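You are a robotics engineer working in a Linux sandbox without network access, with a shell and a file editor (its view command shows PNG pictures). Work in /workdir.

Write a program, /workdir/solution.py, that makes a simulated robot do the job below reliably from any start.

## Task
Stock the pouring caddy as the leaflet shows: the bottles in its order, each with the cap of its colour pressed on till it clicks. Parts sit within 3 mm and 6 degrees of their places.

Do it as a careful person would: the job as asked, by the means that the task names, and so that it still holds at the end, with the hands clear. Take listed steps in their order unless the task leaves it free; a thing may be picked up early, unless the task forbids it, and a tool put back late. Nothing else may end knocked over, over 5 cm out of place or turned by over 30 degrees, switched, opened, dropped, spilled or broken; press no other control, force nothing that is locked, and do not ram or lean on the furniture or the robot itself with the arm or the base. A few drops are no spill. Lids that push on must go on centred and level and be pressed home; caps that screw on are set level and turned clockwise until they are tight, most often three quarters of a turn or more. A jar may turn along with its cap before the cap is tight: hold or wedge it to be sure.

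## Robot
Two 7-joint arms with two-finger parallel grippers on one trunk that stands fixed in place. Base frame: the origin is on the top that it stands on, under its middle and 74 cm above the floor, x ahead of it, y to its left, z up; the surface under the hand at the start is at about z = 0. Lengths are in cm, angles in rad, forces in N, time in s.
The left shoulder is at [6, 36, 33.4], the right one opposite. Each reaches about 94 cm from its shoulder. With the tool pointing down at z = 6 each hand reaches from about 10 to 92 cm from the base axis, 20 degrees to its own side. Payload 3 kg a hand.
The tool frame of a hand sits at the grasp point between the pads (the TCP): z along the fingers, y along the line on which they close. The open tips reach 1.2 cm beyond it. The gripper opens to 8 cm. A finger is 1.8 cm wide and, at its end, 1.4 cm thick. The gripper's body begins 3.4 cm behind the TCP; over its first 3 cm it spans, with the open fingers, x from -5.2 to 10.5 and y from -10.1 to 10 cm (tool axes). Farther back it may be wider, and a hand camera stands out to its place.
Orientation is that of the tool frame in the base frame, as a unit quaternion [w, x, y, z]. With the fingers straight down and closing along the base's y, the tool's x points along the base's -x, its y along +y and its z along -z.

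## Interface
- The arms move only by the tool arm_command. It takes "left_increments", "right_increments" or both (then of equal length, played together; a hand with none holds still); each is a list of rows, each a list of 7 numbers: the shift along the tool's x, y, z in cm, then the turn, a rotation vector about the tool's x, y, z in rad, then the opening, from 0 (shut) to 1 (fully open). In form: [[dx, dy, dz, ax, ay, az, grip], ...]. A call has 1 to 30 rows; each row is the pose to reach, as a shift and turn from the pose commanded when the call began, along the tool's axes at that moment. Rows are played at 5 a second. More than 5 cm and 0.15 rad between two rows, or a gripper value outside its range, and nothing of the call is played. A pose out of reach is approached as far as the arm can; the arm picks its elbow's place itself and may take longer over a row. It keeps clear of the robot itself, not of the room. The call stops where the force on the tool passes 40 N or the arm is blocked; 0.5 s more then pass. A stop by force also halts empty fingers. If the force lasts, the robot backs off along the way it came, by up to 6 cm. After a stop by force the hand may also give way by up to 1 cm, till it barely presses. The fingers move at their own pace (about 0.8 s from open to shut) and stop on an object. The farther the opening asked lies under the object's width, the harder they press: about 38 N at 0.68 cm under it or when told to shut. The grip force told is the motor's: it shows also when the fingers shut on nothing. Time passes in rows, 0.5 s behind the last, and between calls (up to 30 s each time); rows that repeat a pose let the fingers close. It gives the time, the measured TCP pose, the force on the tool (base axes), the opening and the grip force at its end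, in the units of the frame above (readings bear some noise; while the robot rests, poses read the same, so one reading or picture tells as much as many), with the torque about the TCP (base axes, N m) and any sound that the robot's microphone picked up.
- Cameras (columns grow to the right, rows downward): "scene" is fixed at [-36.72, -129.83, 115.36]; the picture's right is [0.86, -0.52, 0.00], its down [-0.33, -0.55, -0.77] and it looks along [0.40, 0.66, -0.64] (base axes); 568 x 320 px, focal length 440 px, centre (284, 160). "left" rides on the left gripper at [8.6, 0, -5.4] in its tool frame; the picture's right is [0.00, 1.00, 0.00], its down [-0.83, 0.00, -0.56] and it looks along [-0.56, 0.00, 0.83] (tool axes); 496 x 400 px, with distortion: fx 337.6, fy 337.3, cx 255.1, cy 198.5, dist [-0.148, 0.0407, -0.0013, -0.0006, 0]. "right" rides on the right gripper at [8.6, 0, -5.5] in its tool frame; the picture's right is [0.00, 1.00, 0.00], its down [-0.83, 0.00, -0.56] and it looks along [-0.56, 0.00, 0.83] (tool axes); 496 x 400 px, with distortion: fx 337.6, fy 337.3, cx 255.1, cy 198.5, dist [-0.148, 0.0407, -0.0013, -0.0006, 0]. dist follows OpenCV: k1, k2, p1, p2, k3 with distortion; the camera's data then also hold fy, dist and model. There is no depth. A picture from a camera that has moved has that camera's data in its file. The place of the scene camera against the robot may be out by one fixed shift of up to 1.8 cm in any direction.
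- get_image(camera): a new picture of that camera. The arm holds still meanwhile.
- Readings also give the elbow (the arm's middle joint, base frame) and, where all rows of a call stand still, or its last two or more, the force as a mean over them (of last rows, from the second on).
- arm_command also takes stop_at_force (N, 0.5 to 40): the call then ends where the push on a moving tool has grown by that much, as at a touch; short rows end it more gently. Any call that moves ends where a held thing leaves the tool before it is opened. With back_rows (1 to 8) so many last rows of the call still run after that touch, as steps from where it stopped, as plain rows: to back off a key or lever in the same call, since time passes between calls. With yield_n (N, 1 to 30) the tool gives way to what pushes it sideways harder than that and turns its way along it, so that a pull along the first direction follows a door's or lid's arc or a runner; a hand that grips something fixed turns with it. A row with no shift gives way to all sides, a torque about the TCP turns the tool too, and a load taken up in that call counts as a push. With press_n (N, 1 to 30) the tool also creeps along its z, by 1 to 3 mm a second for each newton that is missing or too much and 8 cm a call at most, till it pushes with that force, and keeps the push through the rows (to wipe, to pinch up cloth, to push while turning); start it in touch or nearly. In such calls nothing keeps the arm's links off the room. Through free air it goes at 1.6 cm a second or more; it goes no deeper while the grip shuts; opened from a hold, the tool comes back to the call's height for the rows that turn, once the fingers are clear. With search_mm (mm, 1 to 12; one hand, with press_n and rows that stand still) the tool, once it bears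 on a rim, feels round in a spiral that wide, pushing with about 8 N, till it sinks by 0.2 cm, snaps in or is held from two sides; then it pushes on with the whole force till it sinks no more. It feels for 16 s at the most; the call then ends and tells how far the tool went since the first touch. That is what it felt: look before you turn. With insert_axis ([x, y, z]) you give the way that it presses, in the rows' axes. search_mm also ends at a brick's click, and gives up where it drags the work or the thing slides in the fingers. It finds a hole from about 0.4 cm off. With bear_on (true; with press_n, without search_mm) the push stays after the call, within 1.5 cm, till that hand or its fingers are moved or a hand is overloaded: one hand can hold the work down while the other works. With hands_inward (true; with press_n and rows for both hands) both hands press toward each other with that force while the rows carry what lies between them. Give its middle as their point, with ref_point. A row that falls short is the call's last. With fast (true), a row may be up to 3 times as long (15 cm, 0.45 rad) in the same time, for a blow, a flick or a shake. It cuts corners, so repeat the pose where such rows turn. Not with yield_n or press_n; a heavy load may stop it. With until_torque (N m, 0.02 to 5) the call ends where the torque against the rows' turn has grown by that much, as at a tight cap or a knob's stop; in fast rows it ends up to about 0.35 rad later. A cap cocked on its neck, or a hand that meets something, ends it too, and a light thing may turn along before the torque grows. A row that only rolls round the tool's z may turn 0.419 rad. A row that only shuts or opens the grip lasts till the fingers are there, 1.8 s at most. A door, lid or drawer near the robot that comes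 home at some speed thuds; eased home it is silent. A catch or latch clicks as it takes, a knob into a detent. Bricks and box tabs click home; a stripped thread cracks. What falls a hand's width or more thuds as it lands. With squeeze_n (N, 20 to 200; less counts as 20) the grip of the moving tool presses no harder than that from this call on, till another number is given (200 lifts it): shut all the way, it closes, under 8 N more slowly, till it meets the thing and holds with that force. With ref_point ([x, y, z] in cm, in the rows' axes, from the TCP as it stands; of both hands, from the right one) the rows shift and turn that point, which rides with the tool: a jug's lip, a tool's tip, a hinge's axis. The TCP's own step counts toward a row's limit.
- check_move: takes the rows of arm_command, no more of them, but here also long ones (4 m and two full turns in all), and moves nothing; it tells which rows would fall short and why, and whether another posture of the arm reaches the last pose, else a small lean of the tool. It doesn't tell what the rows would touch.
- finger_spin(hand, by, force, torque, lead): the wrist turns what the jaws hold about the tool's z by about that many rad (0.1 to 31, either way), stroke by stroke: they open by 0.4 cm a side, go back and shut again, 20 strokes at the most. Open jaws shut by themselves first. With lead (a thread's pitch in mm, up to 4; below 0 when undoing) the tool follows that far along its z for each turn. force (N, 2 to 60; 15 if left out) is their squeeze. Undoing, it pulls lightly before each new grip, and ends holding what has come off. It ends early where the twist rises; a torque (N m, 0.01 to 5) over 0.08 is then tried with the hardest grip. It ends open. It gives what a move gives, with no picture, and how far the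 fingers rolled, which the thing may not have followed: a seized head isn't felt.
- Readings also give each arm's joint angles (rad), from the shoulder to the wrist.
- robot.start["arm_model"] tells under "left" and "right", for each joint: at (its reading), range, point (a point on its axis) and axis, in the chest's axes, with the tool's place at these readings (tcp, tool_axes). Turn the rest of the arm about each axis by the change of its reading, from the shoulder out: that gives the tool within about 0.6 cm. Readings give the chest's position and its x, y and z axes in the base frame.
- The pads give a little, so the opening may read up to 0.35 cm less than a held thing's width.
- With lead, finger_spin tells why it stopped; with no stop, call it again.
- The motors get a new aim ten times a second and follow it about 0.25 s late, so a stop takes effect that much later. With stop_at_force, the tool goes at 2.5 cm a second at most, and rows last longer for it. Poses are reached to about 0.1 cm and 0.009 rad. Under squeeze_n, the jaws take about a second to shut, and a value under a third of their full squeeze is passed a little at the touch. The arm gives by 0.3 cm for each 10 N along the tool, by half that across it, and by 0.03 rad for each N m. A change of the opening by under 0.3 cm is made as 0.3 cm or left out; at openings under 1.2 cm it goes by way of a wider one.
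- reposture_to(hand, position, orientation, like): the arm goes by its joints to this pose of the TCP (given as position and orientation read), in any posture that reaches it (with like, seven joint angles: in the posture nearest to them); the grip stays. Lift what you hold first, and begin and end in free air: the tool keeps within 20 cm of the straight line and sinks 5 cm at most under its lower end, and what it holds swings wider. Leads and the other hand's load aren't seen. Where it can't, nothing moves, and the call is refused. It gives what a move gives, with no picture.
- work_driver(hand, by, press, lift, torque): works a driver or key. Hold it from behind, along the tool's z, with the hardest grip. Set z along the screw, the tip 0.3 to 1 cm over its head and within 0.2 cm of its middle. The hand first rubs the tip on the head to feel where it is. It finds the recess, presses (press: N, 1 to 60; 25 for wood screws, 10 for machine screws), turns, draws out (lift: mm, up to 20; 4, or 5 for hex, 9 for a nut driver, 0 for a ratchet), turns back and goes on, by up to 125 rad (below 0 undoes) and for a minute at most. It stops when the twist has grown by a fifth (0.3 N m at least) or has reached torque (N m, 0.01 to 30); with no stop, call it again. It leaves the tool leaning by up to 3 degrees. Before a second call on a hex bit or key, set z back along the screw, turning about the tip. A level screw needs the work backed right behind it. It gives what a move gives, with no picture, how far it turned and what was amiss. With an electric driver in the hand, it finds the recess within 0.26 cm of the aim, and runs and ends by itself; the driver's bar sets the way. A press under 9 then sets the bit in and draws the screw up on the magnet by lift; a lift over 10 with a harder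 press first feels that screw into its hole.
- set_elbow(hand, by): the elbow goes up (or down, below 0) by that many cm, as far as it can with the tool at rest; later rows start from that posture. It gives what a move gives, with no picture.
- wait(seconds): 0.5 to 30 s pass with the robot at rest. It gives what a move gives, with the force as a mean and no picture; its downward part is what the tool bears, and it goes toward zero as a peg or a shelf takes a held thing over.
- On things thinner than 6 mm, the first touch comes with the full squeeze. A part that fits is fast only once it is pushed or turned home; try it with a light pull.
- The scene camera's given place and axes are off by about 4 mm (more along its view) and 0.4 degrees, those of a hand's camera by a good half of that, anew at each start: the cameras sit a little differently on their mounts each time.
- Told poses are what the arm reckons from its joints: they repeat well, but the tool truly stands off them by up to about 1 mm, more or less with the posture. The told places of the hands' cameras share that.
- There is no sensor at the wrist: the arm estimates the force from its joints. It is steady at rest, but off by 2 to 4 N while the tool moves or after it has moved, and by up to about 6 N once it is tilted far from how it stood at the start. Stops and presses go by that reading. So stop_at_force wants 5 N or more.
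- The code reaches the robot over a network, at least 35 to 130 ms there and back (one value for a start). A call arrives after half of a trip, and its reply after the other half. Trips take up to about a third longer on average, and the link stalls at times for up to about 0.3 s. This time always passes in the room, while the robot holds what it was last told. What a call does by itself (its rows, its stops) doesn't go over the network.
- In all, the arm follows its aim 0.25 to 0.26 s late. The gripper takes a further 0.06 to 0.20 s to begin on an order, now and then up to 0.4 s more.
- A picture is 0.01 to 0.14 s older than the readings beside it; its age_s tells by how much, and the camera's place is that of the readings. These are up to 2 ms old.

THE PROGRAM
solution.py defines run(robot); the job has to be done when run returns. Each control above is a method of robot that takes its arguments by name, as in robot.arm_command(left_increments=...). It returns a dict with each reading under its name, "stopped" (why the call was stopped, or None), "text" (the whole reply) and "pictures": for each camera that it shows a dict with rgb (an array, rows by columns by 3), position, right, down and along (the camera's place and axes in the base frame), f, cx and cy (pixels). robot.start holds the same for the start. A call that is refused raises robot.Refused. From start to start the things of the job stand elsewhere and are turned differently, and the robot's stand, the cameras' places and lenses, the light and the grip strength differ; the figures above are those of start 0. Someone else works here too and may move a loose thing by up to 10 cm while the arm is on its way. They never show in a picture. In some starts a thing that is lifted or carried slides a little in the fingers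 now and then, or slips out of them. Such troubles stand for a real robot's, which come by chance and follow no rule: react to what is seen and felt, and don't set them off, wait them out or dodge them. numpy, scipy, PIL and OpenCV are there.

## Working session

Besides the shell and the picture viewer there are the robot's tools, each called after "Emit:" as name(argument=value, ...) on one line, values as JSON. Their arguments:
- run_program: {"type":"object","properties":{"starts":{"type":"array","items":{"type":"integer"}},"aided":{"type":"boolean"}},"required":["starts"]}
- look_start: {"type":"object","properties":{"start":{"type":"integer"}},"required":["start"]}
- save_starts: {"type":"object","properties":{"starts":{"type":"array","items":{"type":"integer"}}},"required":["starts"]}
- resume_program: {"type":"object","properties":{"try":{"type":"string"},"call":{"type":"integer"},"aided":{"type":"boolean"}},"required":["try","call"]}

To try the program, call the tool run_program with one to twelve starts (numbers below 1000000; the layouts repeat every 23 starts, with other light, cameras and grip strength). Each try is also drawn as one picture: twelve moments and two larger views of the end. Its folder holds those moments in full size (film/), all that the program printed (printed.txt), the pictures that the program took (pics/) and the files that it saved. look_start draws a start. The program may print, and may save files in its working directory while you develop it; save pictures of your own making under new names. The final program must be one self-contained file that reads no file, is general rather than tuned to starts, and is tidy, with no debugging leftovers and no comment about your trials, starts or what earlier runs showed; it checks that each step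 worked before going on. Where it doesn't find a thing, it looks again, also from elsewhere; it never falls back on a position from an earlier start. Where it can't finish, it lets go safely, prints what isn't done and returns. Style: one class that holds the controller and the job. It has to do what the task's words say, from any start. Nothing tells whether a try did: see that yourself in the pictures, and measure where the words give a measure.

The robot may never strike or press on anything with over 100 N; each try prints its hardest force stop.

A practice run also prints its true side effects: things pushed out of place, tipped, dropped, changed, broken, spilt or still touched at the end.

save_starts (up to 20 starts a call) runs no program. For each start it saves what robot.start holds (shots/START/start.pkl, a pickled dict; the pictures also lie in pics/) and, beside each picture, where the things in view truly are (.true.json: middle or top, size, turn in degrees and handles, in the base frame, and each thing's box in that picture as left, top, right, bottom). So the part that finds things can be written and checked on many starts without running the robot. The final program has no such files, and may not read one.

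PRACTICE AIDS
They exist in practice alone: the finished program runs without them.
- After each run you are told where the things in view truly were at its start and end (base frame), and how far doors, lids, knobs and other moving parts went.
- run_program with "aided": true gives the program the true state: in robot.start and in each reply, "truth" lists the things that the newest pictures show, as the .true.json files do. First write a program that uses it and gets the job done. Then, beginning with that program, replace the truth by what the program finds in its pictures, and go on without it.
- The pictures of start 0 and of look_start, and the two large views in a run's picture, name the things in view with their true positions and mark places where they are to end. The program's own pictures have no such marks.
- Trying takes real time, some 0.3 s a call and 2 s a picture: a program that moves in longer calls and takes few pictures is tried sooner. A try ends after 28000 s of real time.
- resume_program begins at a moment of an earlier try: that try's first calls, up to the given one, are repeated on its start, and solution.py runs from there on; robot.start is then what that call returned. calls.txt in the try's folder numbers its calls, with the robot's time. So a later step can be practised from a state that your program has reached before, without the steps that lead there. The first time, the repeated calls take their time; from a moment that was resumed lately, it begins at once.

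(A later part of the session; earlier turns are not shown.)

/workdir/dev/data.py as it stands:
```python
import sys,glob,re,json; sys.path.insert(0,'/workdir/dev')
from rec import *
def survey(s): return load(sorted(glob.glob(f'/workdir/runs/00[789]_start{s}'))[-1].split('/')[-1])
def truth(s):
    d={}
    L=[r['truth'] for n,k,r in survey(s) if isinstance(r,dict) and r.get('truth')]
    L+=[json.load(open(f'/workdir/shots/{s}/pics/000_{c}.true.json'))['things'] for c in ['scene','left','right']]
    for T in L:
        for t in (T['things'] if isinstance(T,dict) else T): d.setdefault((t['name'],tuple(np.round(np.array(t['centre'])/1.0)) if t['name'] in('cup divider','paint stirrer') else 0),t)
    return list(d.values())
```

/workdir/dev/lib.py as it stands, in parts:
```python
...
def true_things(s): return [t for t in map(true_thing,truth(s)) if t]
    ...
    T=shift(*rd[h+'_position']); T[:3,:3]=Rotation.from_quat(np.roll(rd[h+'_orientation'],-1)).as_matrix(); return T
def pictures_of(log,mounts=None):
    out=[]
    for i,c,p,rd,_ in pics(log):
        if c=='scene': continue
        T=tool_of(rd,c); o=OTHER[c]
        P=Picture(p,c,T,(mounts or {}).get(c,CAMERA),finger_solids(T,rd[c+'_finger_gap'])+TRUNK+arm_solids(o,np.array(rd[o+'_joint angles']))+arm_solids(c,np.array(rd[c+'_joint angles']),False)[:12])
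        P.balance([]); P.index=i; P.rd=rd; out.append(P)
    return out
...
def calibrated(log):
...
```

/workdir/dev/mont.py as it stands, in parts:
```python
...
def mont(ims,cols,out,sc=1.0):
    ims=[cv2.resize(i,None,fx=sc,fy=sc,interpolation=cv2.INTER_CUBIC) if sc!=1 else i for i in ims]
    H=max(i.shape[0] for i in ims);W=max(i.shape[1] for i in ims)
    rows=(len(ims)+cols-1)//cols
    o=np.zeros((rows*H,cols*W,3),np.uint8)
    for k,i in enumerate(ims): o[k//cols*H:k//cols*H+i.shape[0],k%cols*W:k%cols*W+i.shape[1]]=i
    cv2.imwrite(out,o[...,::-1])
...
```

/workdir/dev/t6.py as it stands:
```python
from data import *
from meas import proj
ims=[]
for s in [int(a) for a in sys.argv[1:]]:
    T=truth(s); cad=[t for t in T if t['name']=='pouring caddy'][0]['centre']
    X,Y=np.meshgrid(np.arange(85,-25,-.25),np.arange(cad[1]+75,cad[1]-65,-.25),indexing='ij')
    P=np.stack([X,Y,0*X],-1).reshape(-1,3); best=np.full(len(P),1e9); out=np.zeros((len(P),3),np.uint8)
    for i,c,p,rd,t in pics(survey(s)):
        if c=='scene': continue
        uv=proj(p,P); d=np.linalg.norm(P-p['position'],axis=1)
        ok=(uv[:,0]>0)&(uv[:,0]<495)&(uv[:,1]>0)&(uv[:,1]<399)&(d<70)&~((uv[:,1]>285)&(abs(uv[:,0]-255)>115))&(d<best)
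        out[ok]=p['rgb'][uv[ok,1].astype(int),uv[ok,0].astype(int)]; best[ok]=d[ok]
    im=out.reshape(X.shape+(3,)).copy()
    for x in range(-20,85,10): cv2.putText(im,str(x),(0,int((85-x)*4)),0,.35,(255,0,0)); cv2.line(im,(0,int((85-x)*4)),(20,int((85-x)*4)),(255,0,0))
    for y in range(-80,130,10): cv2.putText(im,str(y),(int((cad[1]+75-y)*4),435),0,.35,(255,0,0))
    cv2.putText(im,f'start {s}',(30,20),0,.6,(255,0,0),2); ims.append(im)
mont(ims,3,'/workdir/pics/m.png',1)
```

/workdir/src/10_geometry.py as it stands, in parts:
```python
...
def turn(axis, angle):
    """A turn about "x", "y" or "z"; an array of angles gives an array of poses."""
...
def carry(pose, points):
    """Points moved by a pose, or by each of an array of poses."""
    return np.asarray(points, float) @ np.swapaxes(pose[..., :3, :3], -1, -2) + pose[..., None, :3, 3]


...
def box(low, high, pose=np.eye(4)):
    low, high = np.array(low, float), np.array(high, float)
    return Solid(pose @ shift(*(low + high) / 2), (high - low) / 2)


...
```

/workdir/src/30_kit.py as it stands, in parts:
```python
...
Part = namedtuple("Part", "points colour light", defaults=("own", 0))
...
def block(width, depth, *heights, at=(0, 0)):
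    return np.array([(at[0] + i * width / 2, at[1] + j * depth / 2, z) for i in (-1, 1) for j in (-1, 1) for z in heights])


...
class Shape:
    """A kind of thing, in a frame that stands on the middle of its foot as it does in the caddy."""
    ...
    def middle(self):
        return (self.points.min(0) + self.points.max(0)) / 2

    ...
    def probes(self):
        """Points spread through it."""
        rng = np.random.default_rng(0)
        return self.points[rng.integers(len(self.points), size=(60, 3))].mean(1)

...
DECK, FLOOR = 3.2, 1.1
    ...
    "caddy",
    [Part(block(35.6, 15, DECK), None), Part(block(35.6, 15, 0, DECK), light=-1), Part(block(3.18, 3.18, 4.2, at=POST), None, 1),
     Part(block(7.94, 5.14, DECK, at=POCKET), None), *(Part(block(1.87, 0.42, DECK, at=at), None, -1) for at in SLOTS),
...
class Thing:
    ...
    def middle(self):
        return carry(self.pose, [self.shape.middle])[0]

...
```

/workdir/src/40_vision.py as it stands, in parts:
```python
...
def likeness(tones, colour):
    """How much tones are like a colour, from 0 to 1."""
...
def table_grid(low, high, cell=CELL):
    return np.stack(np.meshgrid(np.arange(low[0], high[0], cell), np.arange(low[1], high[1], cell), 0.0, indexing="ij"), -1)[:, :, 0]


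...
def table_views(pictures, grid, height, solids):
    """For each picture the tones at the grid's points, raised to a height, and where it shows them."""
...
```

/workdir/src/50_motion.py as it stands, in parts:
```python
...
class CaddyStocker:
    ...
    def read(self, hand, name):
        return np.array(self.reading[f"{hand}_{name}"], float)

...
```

```bash
cd /workdir && python3 - <<'EOF'
p='src/30_kit.py'; s=open(p).read()
s=s.replace('''        """Points spread through it."""
        rng = np.random.default_rng(0)
        return self.points[rng.integers(len(self.points), size=(60, 3))].mean(1)''','''        """Points spread through its first part."""
        points = self.parts[0].points
        return points[np.random.default_rng(0).integers(len(points), size=(60, 3))].mean(1)''')
s=s.replace('[Part(block(35.6, 15, DECK), None), Part(block(35.6, 15, 0, DECK), light=-1),','[Part(block(35.6, 15, 0, DECK), light=-1), Part(block(35.6, 15, DECK), None),')
open(p,'w').write(s)
EOF
export OMP_NUM_THREADS=1 OPENBLAS_NUM_THREADS=1; python3 dev/t14.py 11 12 13 14 15 > /tmp/a & python3 dev/t14.py 17 18 19 20 21 22 >/tmp/b; wait; cat /tmp/a /tmp/b; python3 dev/t6.py 4 10 14; python3 -c "
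import sys; sys.path.insert(0,'dev')
from lib import *
for t in true_things(4): print(t,t.middle)"
```

```text
11 3 bro.cad 50*67(0.2) 28*67 | whi.spl 54*80(0.2) 24*79 | bla.can 58*68(0.2) | pin.str 41*68(0.3) | sky.mea 37*76(0.4) 26*48 | tea.div 37*72(0.2) 38*70 | gre.bot 42*46(0.1) 12*34 | red.bot 54*53(0.0) | yel.bot 43*51(0.1) 11*34 | pur.bot 44*56(0.0) 9*25 | ora.bot 45*50(0.1) 11*30 | blu.bot 37*42(0.0) 11*19 | gre.cap 41*93(-1.0) 18*38 | red.cap 62*89(0.2) | yel.cap 51*98(-1.0) | pur.cap 61*92(-1.0) 19*30 | ora.cap 43*87(-1.0) | blu.cap 57*93(-1.0) 26*54
12 3 bro.cad 65*68(0.1) 35*67 | whi.spl 59*78(0.1) 24*86 | bla.can 70*63(0.1) | pin.str 40*76(0.1) | sky.mea 34*80(0.2) 26*58 | tea.div 49*74(0.1) 49*74 36*70 | gre.bot 50*46(0.2) 9*24 | red.bot 49*48(0.1) 18*11 | yel.bot 50*57(0.0) 10*20 | pur.bot 48*58(0.1) 13*21 | ora.bot 49*46(0.1) 8*25 | blu.bot 41*47(0.1) 9*27 | gre.cap 52*97(-1.0) 22*50 | red.cap 25*40(88.4) 17*21 !! | yel.cap 57*88(-1.0) | pur.cap 67*97(-1.0) | ora.cap 44*93(0.2) | blu.cap 63*90(-1.0) 23*26
13 3 bro.cad 69*67(0.1) 37*68 | whi.spl 60*77(0.1) 31*72 | bla.can 64*63(0.0) | pin.str 37*70(0.1) | sky.mea 47*82(0.2) 29*51 | tea.div 49*84(0.1) 49*76 | gre.bot 51*31(0.1) 9*29 | red.bot 63*51(0.1) 9*36 | yel.bot 50*58(0.1) 10*22 | pur.bot 50*55(0.1) 11*27 | ora.bot 49*42(0.1) 8*22 | blu.bot 51*40(0.1) 9*29 | gre.cap 50*93(-1.0) 22*47 | red.cap 68*82(0.1) 25*51 | yel.cap 54*92(-1.0) | pur.cap 68*97(-1.0) 24*48 | ora.cap 45*74(0.2) 0*62 | blu.cap 65*89(-1.0) 21*46
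14 3 bro.cad 71*64(0.0) 37*63 | whi.spl 67*81(0.0) 28*73 | bla.can 80*69(0.0) 19*67 | pin.str 51*73(0.0) | sky.mea 49*89(0.0) 28*59 | tea.div 45*73(0.1) 32*67 | gre.bot 50*45(0.1) 10*21 | red.bot 64*44(0.0) 11*23 | yel.bot 55*62(0.0) 7*33 | pur.bot 46*37(0.1) 10*31 | ora.bot 53*51(0.1) 8*36 | blu.bot 47*45(0.1) 9*21 | gre.cap 61*97(0.1) 28*59 | red.cap 71*99(0.0) | yel.cap 52*100(0.1) | pur.cap 65*98(-1.0) 32*42 | ora.cap 52*91(0.2) | blu.cap 73*91(-1.0) 29*56
15 3 bro.cad 65*64(0.1) 36*64 | whi.spl 67*80(0.0) 25*84 | bla.can 73*66(0.1) | pin.str 46*80(0.2) | sky.mea 43*78(0.2) 48*48 | tea.div 42*83(0.1) 37*71 | gre.bot 48*41(0.1) 11*32 | red.bot 57*48(0.1) 9*30 | yel.bot 48*53(0.2) 10*38 | pur.bot 49*59(0.1) 12*25 | ora.bot 41*48(0.2) 35*44 | blu.bot 54*37(0.0) 10*24 | gre.cap 49*91(-1.0) 26*47 | red.cap 69*94(0.1) 25*43 | yel.cap 55*97(-1.0) | pur.cap 61*97(-1.0) 23*72 | ora.cap 52*97(-1.0) | blu.cap 66*89(-1.0) 26*55
17 3 bro.cad 64*64(0.1) 33*67 | whi.spl 55*78(0.1) 30*75 | bla.can 54*71(0.1) | pin.str 18*15(19.6) 18*14 !! | sky.mea 38*79(0.3) 29*57 | tea.div 44*70(0.2) 38*76 | gre.bot 46*52(0.1) 11*25 | red.bot 65*58(0.2) 13*21 | yel.bot 48*45(0.2) 9*11 | pur.bot 58*49(0.1) 9*30 | ora.bot 47*45(0.1) 11*20 | blu.bot 44*52(0.1) 10*24 | gre.cap 55*96(-1.0) 28*56 | red.cap 58*82(0.1) 19*39 | yel.cap 53*93(-1.0) 24*57 | pur.cap 54*87(-1.0) | ora.cap 47*92(-1.0) 28*45 | blu.cap 59*89(-1.0) 39*49
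18 3 bro.cad 75*64(0.1) 40*68 | whi.spl 64*81(0.1) 29*76 | bla.can 77*67(0.1) | pin.str 41*80(0.2) | sky.mea 34*73(0.1) 26*51 | tea.div 31*69(0.1) 28*69 28*69 | gre.bot 46*47(0.0) 8*22 | red.bot 62*41(0.1) 12*32 | yel.bot 45*56(0.1) 8*26 | pur.bot 55*54(0.1) 8*26 | ora.bot 48*45(0.1) 8*24 | blu.bot 45*51(0.0) 13*22 | gre.cap 51*90(-1.0) 28*45 | red.cap 62*98(0.1) | yel.cap 56*96(0.2) | pur.cap 65*98(-1.0) 30*36 | ora.cap 53*81(0.2) 0*55 | blu.cap 69*91(-1.0) 17*42
19 3 bro.cad 73*62(0.1) 37*61 | whi.spl 29*77(28.5) 28*77 !! | bla.can 67*65(0.0) | pin.str 35*66(0.3) | sky.mea 42*76(0.0) 30*64 | tea.div 41*80(0.1) 45*68 | gre.bot 49*39(0.1) 12*25 | red.bot 65*53(0.1) 13*22 | yel.bot 53*45(0.2) 9*33 | pur.bot 56*52(0.1) 13*25 | ora.bot 45*43(0.1) 12*39 | blu.bot 46*53(0.1) 11*25 | gre.cap 60*92(-1.0) 30*58 | red.cap 74*85(0.0) 22*33 | yel.cap 57*84(-1.0) | pur.cap 74*91(-1.0) 30*23 | ora.cap 49*81(-1.0) 0*54 | blu.cap 73*94(-1.0) 16*47
20 3 bro.cad 73*62(0.0) 38*66 | whi.spl 67*75(0.1) 25*88 | bla.can 70*67(0.1) 20*47 | pin.str 47*78(0.1) | sky.mea 43*92(0.2) 26*54 | tea.div 31*71(0.0) 32*69 | gre.bot 50*44(0.1) 11*27 | red.bot 58*60(0.1) 12*28 | yel.bot 49*52(0.0) 13*31 | pur.bot 50*53(0.0) 15*28 | ora.bot 43*51(0.1) 9*26 | blu.bot 43*47(0.1) 14*26 | gre.cap 64*94(0.0) 21*30 | red.cap 73*95(0.0) | yel.cap 57*96(0.3) | pur.cap 58*98(-1.0) 26*41 | ora.cap 50*90(0.1) | blu.cap 73*94(-1.0)
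21 3 bro.cad 67*64(0.0) 35*64 | whi.spl 57*74(0.0) 26*86 | bla.can 74*64(0.2) | pin.str 45*83(0.3) | sky.mea 41*77(0.1) 35*45 | tea.div 40*76(0.1) 35*74 | gre.bot 48*45(0.1) | red.bot 59*62(0.1) 14*28 | yel.bot 45*57(0.1) 9*33 | pur.bot 47*55(0.1) 7*38 | ora.bot 48*39(0.1) 10*22 | blu.bot 47*44(0.1) 9*23 | gre.cap 29*56(-1.0) 29*41 | red.cap 69*98(0.1) 17*63 | yel.cap 54*98(-1.0) | pur.cap 68*97(-1.0) 24*26 | ora.cap 45*91(0.3) | blu.cap 70*94(-1.0) 35*44
22 3 bro.cad 63*59(0.2) 34*63 | whi.spl 53*83(0.1) 21*76 | bla.can 65*65(0.2) | pin.str 47*78(0.2) | sky.mea 50*73(0.2) 27*53 | tea.div 41*78(0.3) 36*69 | gre.bot 42*43(0.1) 8*26 | red.bot 50*50(0.1) 11*29 | yel.bot 51*46(0.1) 7*29 | pur.bot 54*34(0.2) 11*31 | ora.bot 45*47(0.2) 10*28 | blu.bot 41*51(0.2) 6*28 | gre.cap 51*78(-1.0) 28*52 | red.cap 55*89(0.1) 25*48 | yel.cap 51*93(-1.0) | pur.cap 58*89(-1.0) 24*36 | ora.cap 45*75(0.2) 12*44 | blu.cap 61*89(-1.0) 36*56
brown caddy [30.5 26.1  2.1]
red bottle [44.8 60.7  4.9]
orange bottle [45.7 69.5  4.9]
yellow bottle [24.5 50.6  4.9]
green bottle [34.6 48.8  4.9]
blue bottle [16.7 50.4  4.9]
purple bottle [11.1 60.2  4.9]
white split cup [38.  -9.6  2.5]
teal divider [46.9 37.   3.8]
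table stirrer [47.  27.2  6.3]
teal divider [46.9 32.   3.8]
table stirrer [47.1 22.2  6.3]
sky measuring cup [25.7  1.9  2.4]
pink strainer [61.   0.5  2.7]
black canvas [46.8 13.8  0.9]
red cap [20.7 -7.   0.9]
orange cap [43.7  4.7  0.9]
green cap [47.2 -7.7  0.9]
blue cap [14.7 24.2  0.9]
purple cap [32.8 -1.6  0.9]
```

View /workdir/pics/m.png

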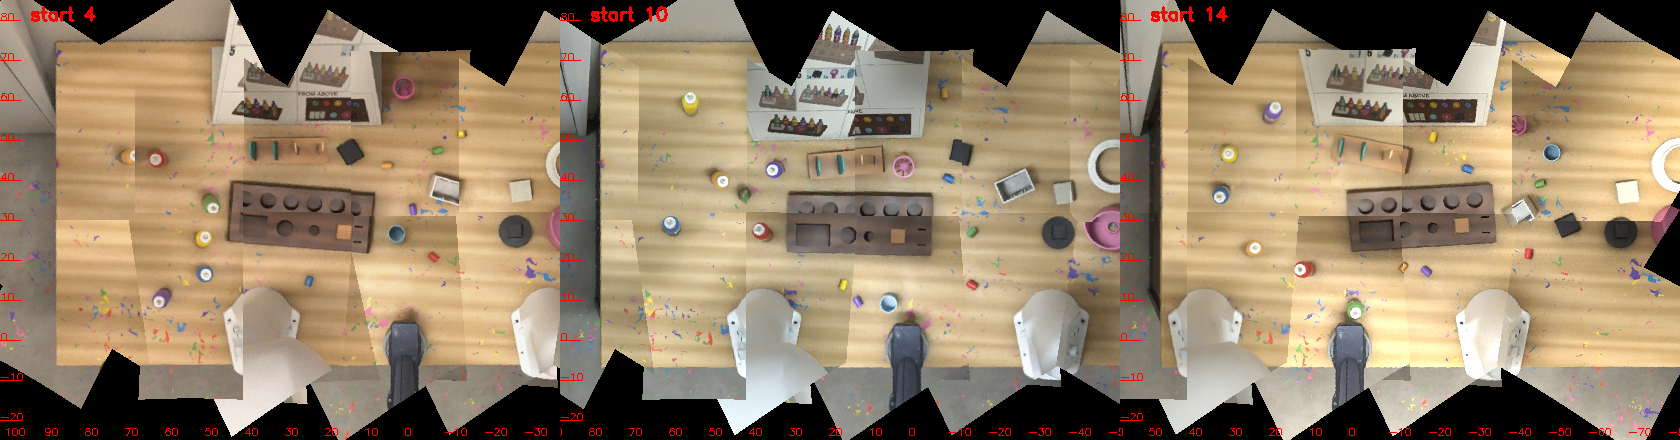

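```bash
cd /workdir && cat > dev/t15.py <<'EOF'
from lib import *
LEAFLET = Shape("leaflet", [Part(carry(turn("y", np.pi / 6), block(0.2, 42, 0, 30)), None)], [box((0, -21, 0), (13, 21, 30.5), turn("y", np.pi / 6))], spins=1)
ims=[]
for s in map(int,sys.argv[1:]):
    Ps=calibrated(survey(s)); T=true_things(s); cad=[t for t in T if t.shape is CADDY][0]
    y=cad.middle[1]; grid=table_grid((-8,y-80),(84,y+80))
    wood=np.zeros(grid.shape[:2],np.float32); seen=np.zeros(grid.shape[:2],bool)
    for tones,shown in table_views(Ps,grid,0,[]):
        wood[shown]=np.maximum(wood[shown],likeness(tones,'wood')); seen|=shown
    im=np.dstack([wood*255]*3).astype(np.uint8); im[~seen]=(0,0,120)
    im=cv2.resize(im[::-1,::-1],None,fx=1.4,fy=1.4); cv2.putText(im,str(s),(10,20),0,.6,(255,0,0),2); ims.append(im)
    print(s,[(str(t),t.middle[:2].round()) for t in T if t.middle[0]>56 or t.middle[1]<y-42 or t.middle[1]>y+46])
mont(ims,3,'pics/m.png')
EOF
python3 dev/t15.py 0 3 4 9 10 11 12 17 19 20 21 22
```

```text
0 []
3 [('white split cup', array([44., -8.]))]
4 [('pink strainer', array([61.,  0.]))]
9 [('white split cup', array([22.,  6.]))]
10 [('yellow bottle', array([58., 54.])), ('blue bottle', array([28., 59.]))]
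11 [('green bottle', array([32., 41.]))]
12 [('pink strainer', array([ 40., -30.])), ('red cap', array([ 61., -15.])), ('orange cap', array([ 29., -26.]))]
17 [('pink strainer', array([59., -4.]))]
19 [('white split cup', array([ 58., -12.]))]
20 [('sky measuring cup', array([ 56., -22.])), ('black canvas', array([ 58., -30.])), ('orange cap', array([ 33., -35.]))]
21 [('pink strainer', array([56., 14.])), ('orange cap', array([46., -0.]))]
22 []
```

View /workdir/pics/m.png

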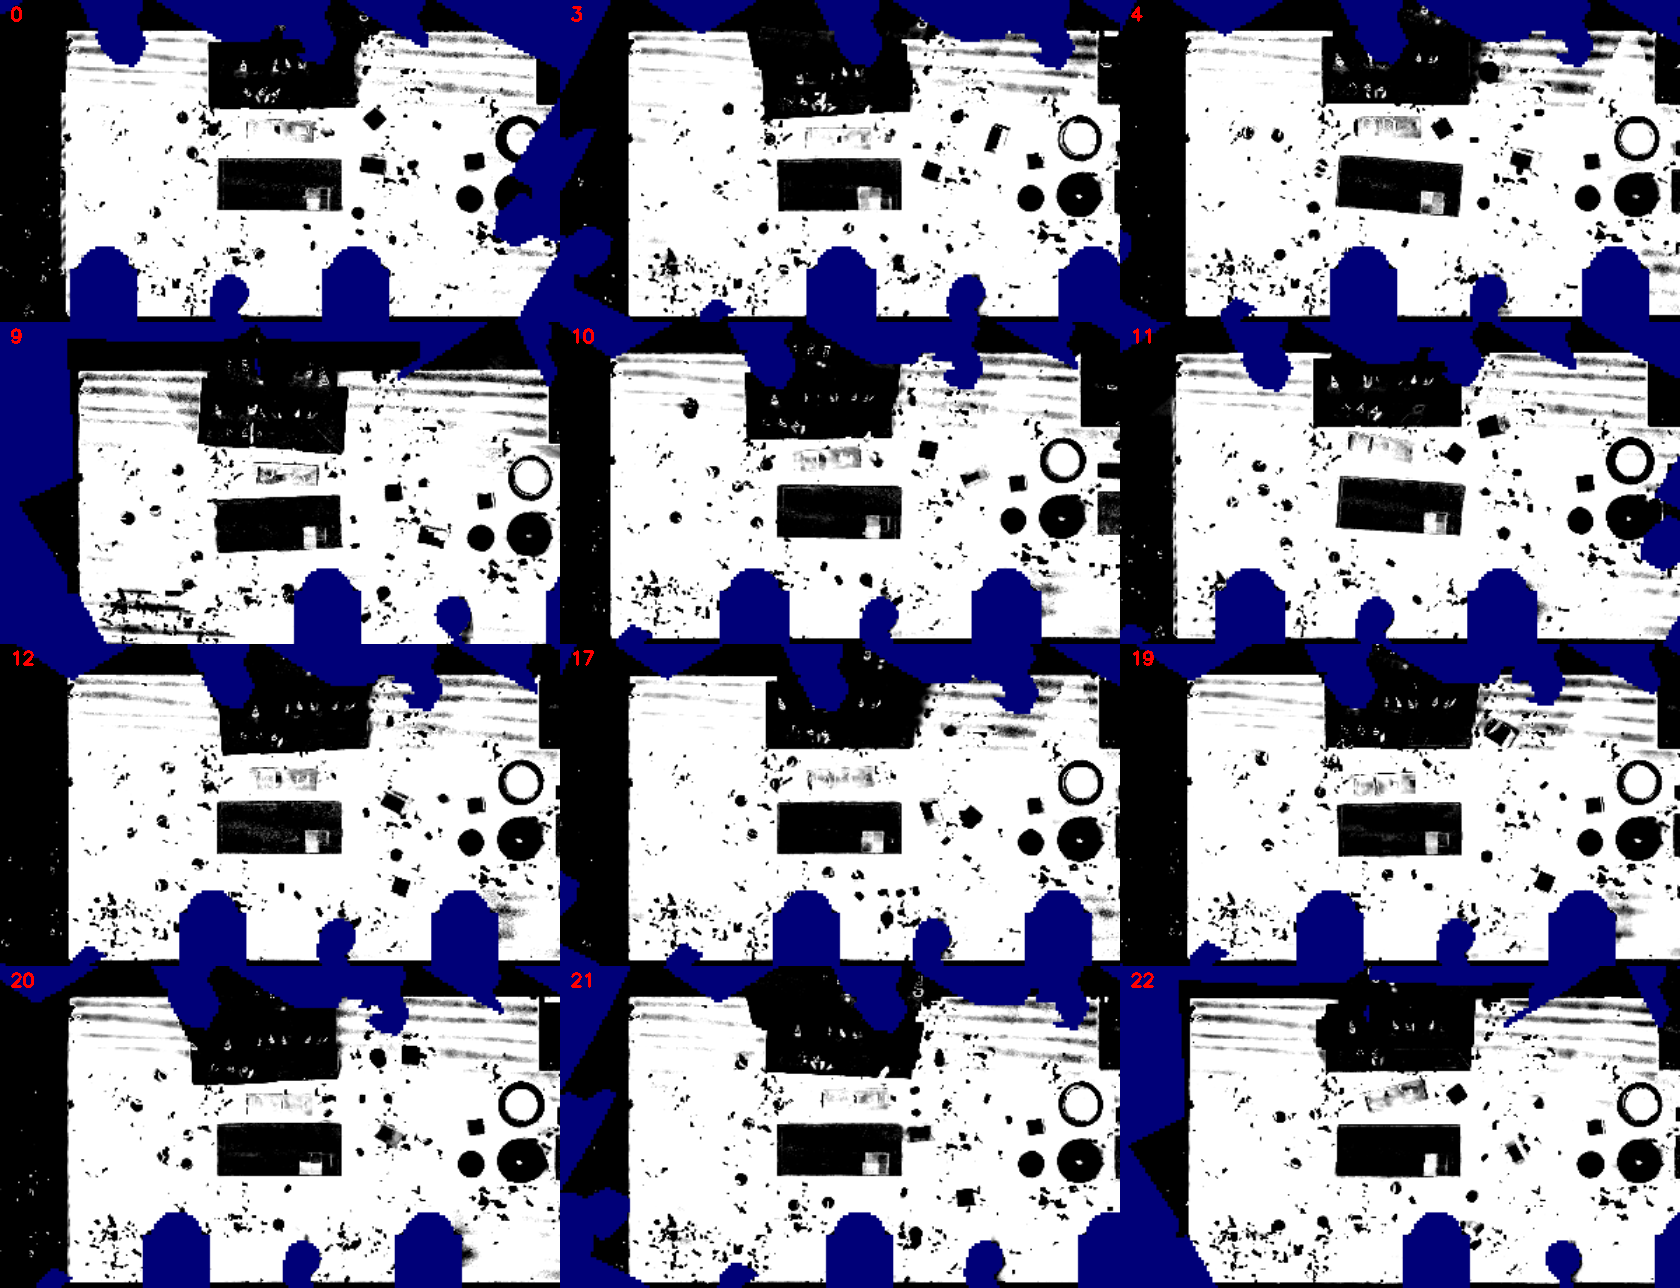

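```bash
cd /workdir && python3 - <<'EOF'
import sys; sys.path.insert(0,'dev')
from lib import *
L=survey(0)
print({k:(type(v).__name__) for k,v in L[0][2].items()})
for n,k,r in L[1:8]:
    if isinstance(r,dict): print(n,[x for x in r if not x.startswith(('left','right'))], r['text'][-300:].replace('\n',' | '))
print(L[0][2]['pictures']['left'].keys())
import glob
for f in sorted(glob.glob('runs/00[3-6]*/printed.txt')): print(f); print(open(f).read()[:2500])
EOF
```

```text
{'stopped': 'NoneType', 'text': 'str', 'clock': 'float', 'left_position': 'list', 'left_orientation': 'list', 'left_wrist_force': 'list', 'left_torque': 'list', 'left_finger_gap': 'float', 'left_finger_force': 'float', 'left_joint angles': 'list', 'left_elbow': 'list', 'right_position': 'list', 'right_orientation': 'list', 'right_wrist_force': 'list', 'right_torque': 'list', 'right_finger_gap': 'float', 'right_finger_force': 'float', 'right_joint angles': 'list', 'right_elbow': 'list', 'chest position': 'list', 'chest axes': 'list', 'truth': 'list', 'pictures': 'dict', 'arm_model': 'dict'}
arm_command ['stopped', 'text', 'clock', 'chest position', 'chest axes', 'truth', 'pictures'] .0 | right_finger_force: 0.2 | right_joint angles: [-0.265, -0.367, -0.002, 2.541, -0.002, 0.969, -0.267] | right_elbow: [2.49, -35.1, 65.9] | left joints allow a turn about the tool's z of: [4.363, -1.396] | chest position: [-0.01, -0.01, 33.41] | chest axes: [[1.0, 0.0, 0.0], [0.0, 1.0, 0.0], [0.0, 0.0, 1.0]]
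arm_command ['stopped', 'text', 'clock', 'chest position', 'chest axes', 'truth', 'pictures'] .0 | right_finger_force: 0.1 | right_joint angles: [-0.265, -0.367, -0.002, 2.541, -0.002, 0.969, -0.267] | right_elbow: [2.49, -35.1, 65.9] | left joints allow a turn about the tool's z of: [4.363, -1.222] | chest position: [-0.01, -0.01, 33.41] | chest axes: [[1.0, 0.0, 0.0], [0.0, 1.0, 0.0], [0.0, 0.0, 1.0]]
arm_command ['stopped', 'text', 'clock', 'chest position', 'chest axes', 'truth', 'pictures'] ight_finger_force: 0.0 | right_joint angles: [-0.262, -0.449, -0.005, 2.379, -0.003, 1.213, -0.265] | right_elbow: [-0.09, -34.39, 65.49] | right joints allow a turn about the tool's z of: [3.316, -4.363] | chest position: [-0.01, -0.01, 33.41] | chest axes: [[1.0, 0.0, 0.0], [0.0, 1.0, 0.0], [0.0, 0.0, 1.0]]
arm_command ['stopped', 'text', 'clock', 'chest position', 'chest axes', 'truth', 'pictures'] right_finger_force: 0.0 | right_joint angles: [-0.262, -0.445, -0.005, 2.374, -0.003, 1.215, -0.265] | right_elbow: [0.09, -34.51, 65.51] | right joints allow a turn about the tool's z of: [3.316, -4.363] | chest position: [-0.01, -0.01, 33.41] | chest axes: [[1.0, 0.0, 0.0], [0.0, 1.0, 0.0], [0.0, 0.0, 1.0]]
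reposture_to ['stopped', 'text', 'clock', 'chest position', 'chest axes', 'truth', 'pictures'] .8] | right_torque: [0.13, 0.01, -0.14] | right_finger_gap: 8.0 | right_finger_force: 0.1 | right_joint angles: [-0.756, -0.274, -0.028, 2.14, -0.005, 1.257, -0.531] | right_elbow: [5.39, -35.8, 66.11] | chest position: [-0.01, -0.01, 33.41] | chest axes: [[1.0, -0.0001, 0.0], [0.0001, 1.0, 0.0], [0.0, 0.0, 1.0]]
reposture_to ['stopped', 'text', 'clock', 'chest position', 'chest axes', 'truth', 'pictures'] -1.8] | right_torque: [0.08, -0.05, -0.02] | right_finger_gap: 8.0 | right_finger_force: 0.1 | right_joint angles: [-1.271, -0.098, -0.03, 1.899, 0.0, 1.304, -0.801] | right_elbow: [7.3, -41.01, 65.71] | chest position: [-0.01, -0.01, 33.41] | chest axes: [[1.0, -0.0002, 0.0], [0.0002, 1.0, 0.0], [0.0, 0.0, 1.0]]
reposture_to ['stopped', 'text', 'clock', 'chest position', 'chest axes', 'truth', 'pictures'] 0.8, -1.2] | right_torque: [0.1, -0.15, -0.02] | right_finger_gap: 8.0 | right_finger_force: 0.0 | right_joint angles: [-1.269, -0.096, -0.03, 1.895, -0.003, 1.304, -0.798] | right_elbow: [7.3, -41.01, 65.71] | chest position: [-0.01, -0.01, 33.41] | chest axes: [[1.0, 0.0, 0.0], [0.0, 1.0, 0.0], [0.0, 0.0, 1.0]]
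dict_keys(['position', 'right', 'down', 'along', 'f', 'cx', 'cy', 'fy', 'dist', 'model', 'age_s', 'rgb'])
runs/003_start0/printed.txt
dict_keys(['stopped', 'text', 'clock', 'left_position', 'left_orientation', 'left_wrist_force', 'left_torque', 'left_finger_gap', 'left_finger_force', 'left_joint angles', 'left_elbow', 'right_position', 'right_orientation', 'right_wrist_force', 'right_torque', 'right_finger_gap', 'right_finger_force', 'right_joint angles', 'right_elbow', 'chest position', 'chest axes', 'truth', 'pictures', 'arm_model'])
move right [ 40 -50  35] err [-0.1   0.04 -0.06] 0.0028 None q [-0.312, -0.583, -0.07, 2.587, -0.042, 1.136, -0.356] F [0.0, -0.2, -2.3]
clock: 1.0
left_position: [53.42, -2.87, 25.36]
left_orientation: [0.0, -0.001, 1.0, 0.0]
left_wrist_force: [0.1, -0.6, -0.1]
left_torque: [0.06, 0.11, -0.04]
left_finger_gap: 8.0
left_finger_force: 0.0
left_joint angles: [0.618, 0.272, 0.075, 1.918, -0.024, 0.951, 0.705]
left_elbow: [19.0, 26.0, 61.59]
right_position: [39.9, -49.96, 34.94]
right_orientation: [0.001, -0.001, 1.0, 0.0]
right_wrist_force: [0.0, -0.2, -2.3]
right_torque: [0.11, 0.04, -0.06]
right_finger_gap: 8.0
right_finger_force: 0.2
right_joint angles: [-0.312, -0.583, -0.07, 2.587, -0.042, 1.136, -0.356]
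right_elbow: [-4.18, -33.31, 64.29]
right joints allow a turn about the tool's z of: [3.491, -4.189]
chest position: [-0.01, -0.01, 33.41]
chest axes: [[1.0, 0.0, 0.0], [0.0, 1.0, 0.0], [0.0, 0.0, 1.0]]
dict_keys(['stopped', 'text', 'clock', 'left_position', 'left_orientation', 'left_wrist_force', 'left_torque', 'left_finger_gap', 'left_finger_force', 'left_joint angles', 'left_elbow', 'right_position', 'right_orientation', 'right_wrist_force', 'right_torque', 'right_finger_gap', 'right_finger_force', 'right_joint angles', 'right_elbow', "right joints allow a turn about the tool's z of", 'chest position', 'chest axes', 'truth', 'pictures'])
move left [45  0 36] err [-0.02  0.   -0.01] 0.0049 None q [0.634, -0.073, 0.108, 2.084, 0.009, 1.127, 0.74] F [0.4, -2.3, 0.1]
move left [49.7  -7.   29.01] err [-0.05  0.04 -0.04] 0.0111 None q [0.679, 0.157, 0.141, 2.032, -0.295, 0.803, 0.998] F [0.1, -1.3, -0.2]
move left [55.93 -2.   25.87] err [0.03 0.03 0.07] 0.0068 None q [0.611, 0.208, 0.068, 2.08, -0.405, 0.611, 0.981] F [-0.1, -1.1, 0.3]
move left [ 53.93 -20.    27.87] err [ 0.08 -0.09 -0.02] 0.0045 None q [0.812, 0.536, 0.127, 1.515, -0.433, 0.923, 1.154] F [0.6, -1.2, 0.6]
move left [52.93 -5.   17.87] err [ 0.01  0.11 -0.01] 0.0052 None q [0.689, 0.34, 0.042, 2.112, -0.545, 0.482, 1.189] F [-0.4, -0.1, -0.1]
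move left [ 35.11 -13.7   28.71] err [-0.05 -
runs/004_start0/printed.txt
move left [45  0 36] err [-0.09  0.04  0.01] 0.006 None q [0.635, -0.077, 0.108, 2.086, 0.009, 1.127, 0.74] F [1.1, -0.5, 0.7]
move left [36  5 35] err [0.08 0.05 0.02] 0.0028 None q [0.654, -0.368, 0.133, 2.409, 0.056, 1.101, 0.756] F [1.0, -1.9, 1.2]
move right [ 36.   -17.71  40.11] err [ 0.03 -0.04 -0.  ] 0.0052 None q [0.648, -0.895, -0.426, 2.817, 0.738, 0.955, -1.628] F [2.7, 0.1, -2.1]
move left [36  5 35] err [-0.05 -0.05  0.03] 0.0049 None q [-0.031, -0.508, 0.75, 2.391, 0.367, 1.168, 2.075] F [0.7, -1.7, 0.6]
grip left 0.2 1.58 0.0
move left [36 -7 35] err [-0.03  0.02  0.04] 0.0072 None q [-0.593, -0.606, 1.347, 2.077, 0.614, 1.285, 2.079] F [0.7, -0.8, 0.7]
move left [36  5 35] err [ 0.06  0.01 -0.12] 0.0107 None q [0.164, -0.443, 0.581, 2.409, 0.265, 1.117, -0.995] F [0.6, -1.7, 0.6]
grip left 0.6 4.77 0.1
move left [36 -9 35] err [-0.03  0.    0.05] 0.0088 None q [0.456, -0.243, 0.466, 2.426, 1.203, 0.581, -1.56] F [1.6, 0.7, -0.3]
move left [36 -9 35] err [ 0.08  0.02 -0.05] 0.0111 None q [0.482, -0.15, 0.278, 2.574, 2.218, 1.134, -2.573] F [1.8, 2.7, -0.7]
move left [36 -9 35] err [-0.1   0.05  0.13] 0.0116 None q [0.154, -0.056, 0.819, 2.063, 0.042, 1.115, 0.155] F [-3.7, 3.8, 1.9]
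move left [36 -5 35] err [-1.39 -2.56  0.11] 0.4826 stopped in row 5 (right hand): the force on the tool passed its limit at 46 N (the readings are from after the stop) (hand on the other arm); the commanded pose is now the measured one q [0.162, -0.159, 0.805, 2.15, 0.094, 1.073, 0.436] F [-0.2, -0.8, 1.0]
grip left 0.0 0.0 29.9
grip left 1.0 8.0 0.1
move right [ 40 -50  35] err [ 0.07  0.03 -0.05] 0.0049 None q [-0.34, -0.576, -0.047, 2.583, -0.023, 1.133, -0.367] F [-1.0, -0.5, -1.1]
move left [ 38.   -10.    16.21] err [ 0.08  0.02 -0.02] 0.0052 None q [0.33, 0.319, 0.674, 2.25, -0.967, 0.639, 1.759] F [1.3, -0.5, -0.8]
move left [ 41.05 -17.79  18.18] err [-0.13 -0.04  0.05] 0.0088 None q [0.911, 0.483, 0.133, 1.785, -0.272, 0.955, 2.068] F [-0.4, -1.3, -0.6]
move left [ 45.  -16.4  18.6] err [ 0.01 -0.01  0.03] 0.0069 None q [1.765, 0.763, -0.997, 1.751, 0.728, 1.045, 2.077] F [0.0, -0.4, 0.6]
move left [ 48.23 -12.    17.98] err [-0.   -0.05 -0.05] 0.006 None q [1.288, 0.693, -0.642, 1.573, 0.635, 1.344, 0.443] F [0.2, -1.4, 1.6]
move left [38.38  2.61 15.87] err [ 0.02  0.06 -0.09] 0.0091 None q [2.299, 0.501, -1.36, 2.47, 0.253, 0.665, 1.618] F [0.2, -1.9, 0.3]
move left [36  5 35] err [ 0.01 -0.05  0.03] 0.0028 None q [2.827, 0.686, -2.178, 2.372, 0.5
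runs/005_start0/printed.txt
rep [-0.3 -0.5  0.   2.3  0.   1.3 -0.3] dq [ 0.029 -0.001 -0.024  0.    -0.012 -0.001  0.01 ] dp [-0.02 -0.03  0.03] sim 1.2 real 0.66 None 
rep [ 0.6 -0.3  0.1  2.2  0.   1.2  0.7] dq [ 0.009  0.    -0.007  0.001 -0.002 -0.001  0.   ] dp [-0.02 -0.05  0.03] sim 1.8 real 0.84 None 
rep [ 0.3 -0.3  0.4  2.2  0.1  1.2  0.7] dq [ 0.002  0.    -0.002  0.003  0.003 -0.004 -0.002] dp [ 0.   -0.01 -0.05] sim 1.3 real 0.63 None 
rep [-0.4 -0.6  1.1  2.2  0.5  1.2 -1.7] dq [ 0.056  0.054 -0.032  0.006 -0.062 -0.029  0.044] dp [-0.01 -0.01 -0.02] sim 4.0 real 1.86 None 
move left [38.3  -1.11 25.78] err [-0.01 -0.03  0.07] 0.0034 None q [-0.492, -0.424, 1.342, 2.384, 0.449, 0.843, -1.621] F [0.4, -1.9, 1.7]
move left [38.3  -1.11 37.78] err [-0.01  0.01 -0.06] 0.002 None q [-0.342, -0.548, 1.066, 2.21, 0.44, 1.168, -1.656] F [0.2, 0.3, 0.3]
1.493255853652954
move left [38.3  -1.11 25.78] err [-0.04  0.07  0.03] 0.0027 None q [-0.487, -0.424, 1.339, 2.389, 0.449, 0.841, -1.623] F [0.3, -1.2, 0.3]
move left [38.3  -1.11 37.78] err [-0.02  0.03  0.01] 0.0027 None q [-0.337, -0.545, 1.063, 2.21, 0.436, 1.168, -1.653] F [-0.4, -0.5, -0.5]
1.0976905822753906
rep [ 1.6  0.6 -1.   2.2  0.5  1.2  1.7] dq [-0.034 -0.029  0.037  0.004 -0.029 -0.013  0.021] dp [ 0.    0.03 -0.01] sim 5.4 real 2.5 None 
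move left [41.94 10.79 18.78] err [-0.08 -0.05 -0.02] 0.0028 None q [1.709, 0.389, -1.136, 2.196, 0.314, 1.314, 1.819] F [-0.3, -1.9, 0.2]
move left [41.94 10.79 10.78] err [0.13 0.08 0.05] 0.0049 None q [1.555, 0.569, -0.958, 2.199, 0.464, 1.189, 1.721] F [0.8, -1.9, 0.6]
rep [ 0.6 -0.3  0.1  2.2  0.   1.2  0.7] dq [-0.005  0.     0.003  0.001  0.003  0.001 -0.007] dp [ 0.02  0.06 -0.  ] sim 2.6 real 1.21 None 
rep [-2.  -0.3  0.1  2.2  0.   1.2 -2.7] dq [ 0.016  0.    -0.016  0.001 -0.002 -0.003  0.003] dp [-0.04 -0.01  0.03] sim 6.1 real 2.75 None 
rep [ 0.6 -0.3  0.1  2.2  0.   1.2  0.7] dq [-0.021  0.002  0.019 -0.003  0.003  0.004 -0.004] dp [-0.   -0.02 -0.01] sim 6.0 real 3.38 None 
move left [39.9 11.  22. ] err [ 0.01 -0.1  -0.03] 0.0072 None q [0.482, -0.204, 0.157, 2.621, 0.059, 0.719, 1.115] F [0.7, -1.7, 0.7]
grip left 0.6 4.8 0.0
move left [39.9 11.  14. ] err [-0.01  0.05  0.08] 0.0043 None q [0.463, -0.002, 0.171, 2.663, -0.005, 0.476, 1.161] F [0.3, -1.0, 0.5]
pic 1.2877812385559082
move left [39.9 11.   7.9] err [ 0.03 -0.03 -0.05] 0.0028 None q [0.471, 0.197, 0.145, 2.648, -0.103, 0.302, 1.236] F [-0.4, -1.1, 0.1]
move left [39.9 11.   7.9] err [-0.05  0.   -
runs/006_start0/printed.txt
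move right [ 40 -50  35] err [-0.11 -0.01  0.  ] 0.0028 None q [-0.314, -0.583, -0.072, 2.585, -0.042, 1.136, -0.358] F [0.3, -0.2, -2.3]
move left [45  0 36] err [-0.01 -0.01 -0.02] 0.0049 None q [0.635, -0.073, 0.108, 2.084, 0.009, 1.127, 0.74] F [0.4, -2.3, 0.0]
grip left 0.6 4.8 0.1
move left [39.9 11.  16. ] err [-0.08  0.14 -0.05] 0.002 None q [0.541, -0.058, 0.096, 2.662, 0.007, 0.536, 1.154] F [0.3, -0.7, 2.3]
arr [-0.08  0.14 -0.05] [ 1 -2  0] [0.3, -0.7, 2.3] 4.8 5.5
wait [-0.05  0.07 -0.02] [ 2 -1 -2] [0.5, -1.0, 2.3] 4.8 6.6
wait [-0.05  0.07 -0.02] [ 2 -1 -2] [0.6, -1.0, 2.2] 4.8 7.8
wait [-0.05  0.07 -0.02] [ 2 -1 -2] [0.6, -1.2, 2.3] 4.8 8.9
zero [-0.05  0.07 -0.02] [ 2 -1 -2] [0.4, -0.8, 2.3] 4.8 9.7
zero [-0.05  0.07 -0.02] [ 2 -1 -2] [0.5, -0.8, 2.4] 4.8 10.6
zero [-0.05  0.07 -0.02] [ 2 -1 -2] [0.5, -1.0, 2.4] 4.8 11.4
zero [-0.05  0.07 -0.02] [ 2 -1 -2] [0.5, -0.7, 2.5] 4.8 12.2
y.04 [-0.05  0.07 -0.02] [ 2 -1 -2] [0.6, -0.9, 2.3] 4.8 13.1
y.04 [-0.05  0.07 -0.02] [ 2 -1 -2] [0.2, -0.8, 2.4] 4.8 13.9
y.04 [-0.08  0.19  0.02] [ 1 -2 -2] [0.7, -0.9, 1.5] 4.8 14.7
y.04 [-0.09  0.16  0.  ] [ 2 -1 -2] [0.4, -0.9, 1.9] 4.8 15.6
y.04 [-0.09  0.17  0.01] [ 2 -1 -2] [0.5, -0.8, 1.7] 4.8 16.4
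y.04 [-0.15  0.31 -0.01] [ 2 -1 -2] [0.6, -0.8, 1.8] 4.8 17.2
ry.003 [-0.15  0.31 -0.02] [ 2 -1 -2] [0.9, -0.8, 1.9] 4.8 18.1
ry.003 [-0.15  0.32 -0.02] [-5  3 -2] [0.8, -0.7, 1.6] 4.8 18.9
ry.003 [-0.15  0.32 -0.03] [-1 12 -2] [0.8, -0.7, 1.8] 4.8 19.8
ry.003 [-0.14  0.31 -0.03] [-1 12 -2] [0.4, -0.5, 1.9] 4.8 20.6
ry.003 [-0.14  0.32 -0.03] [-9 16 -2] [0.8, -0.8, 1.7] 4.8 21.4
move left [39.9 11.  16. ] err [ 0.01 -0.04  0.08] 0.0045 None q [0.541, -0.056, 0.098, 2.655, 0.005, 0.543, 1.155] F [0.9, -0.7, 0.8]
corr [ 0.01 -0.04  0.08] [ 2 -1 -4] [0.9, -0.7, 0.8] 4.8 22.3
move left [39.9 11.  16. ] err [ 0.   -0.02 -0.02] 0.0033 None q [0.541, -0.054, 0.098, 2.656, 0.005, 0.539, 1.154] F [0.9, -0.7, 1.1]
corr [ 0.   -0.02 -0.02] [ 2 -1 -2] [0.9, -0.7, 1.1] 4.8 23.1
move left [39.9 11.  16. ] err [ 0.   -0.01 -0.02] 0.0072 None q [0.539, -0.054, 0.098, 2.656, 0.005, 0.539, 1.164] F [0.7, -0.5, 1.4]
corr [ 0.   -0.01 -0.02] [ 2 -1  7] [0.7, -0.5, 1.4] 4.8 23.9
move left [39.9 11.  16. ] err [ 0.   -0.01 -0.03] 0.0059 None q [0.541, -0.054, 0.096, 2.656, 0.023, 0.538, 1.138] F [1.0, -0.9, 1.4]
corr [ 0.   -0.01 -0.03] [-5  3 -2] [1.0, -0.9, 1.4] 4.8 24.8
down [-0.04  0.04 -3.99] [-3  3 -4] [-0.8, -0.7, -0.2] 4.8 25.8
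up [-0.07  0.06 -0.02] [-5  3 -2] [1.2, -1.7
```

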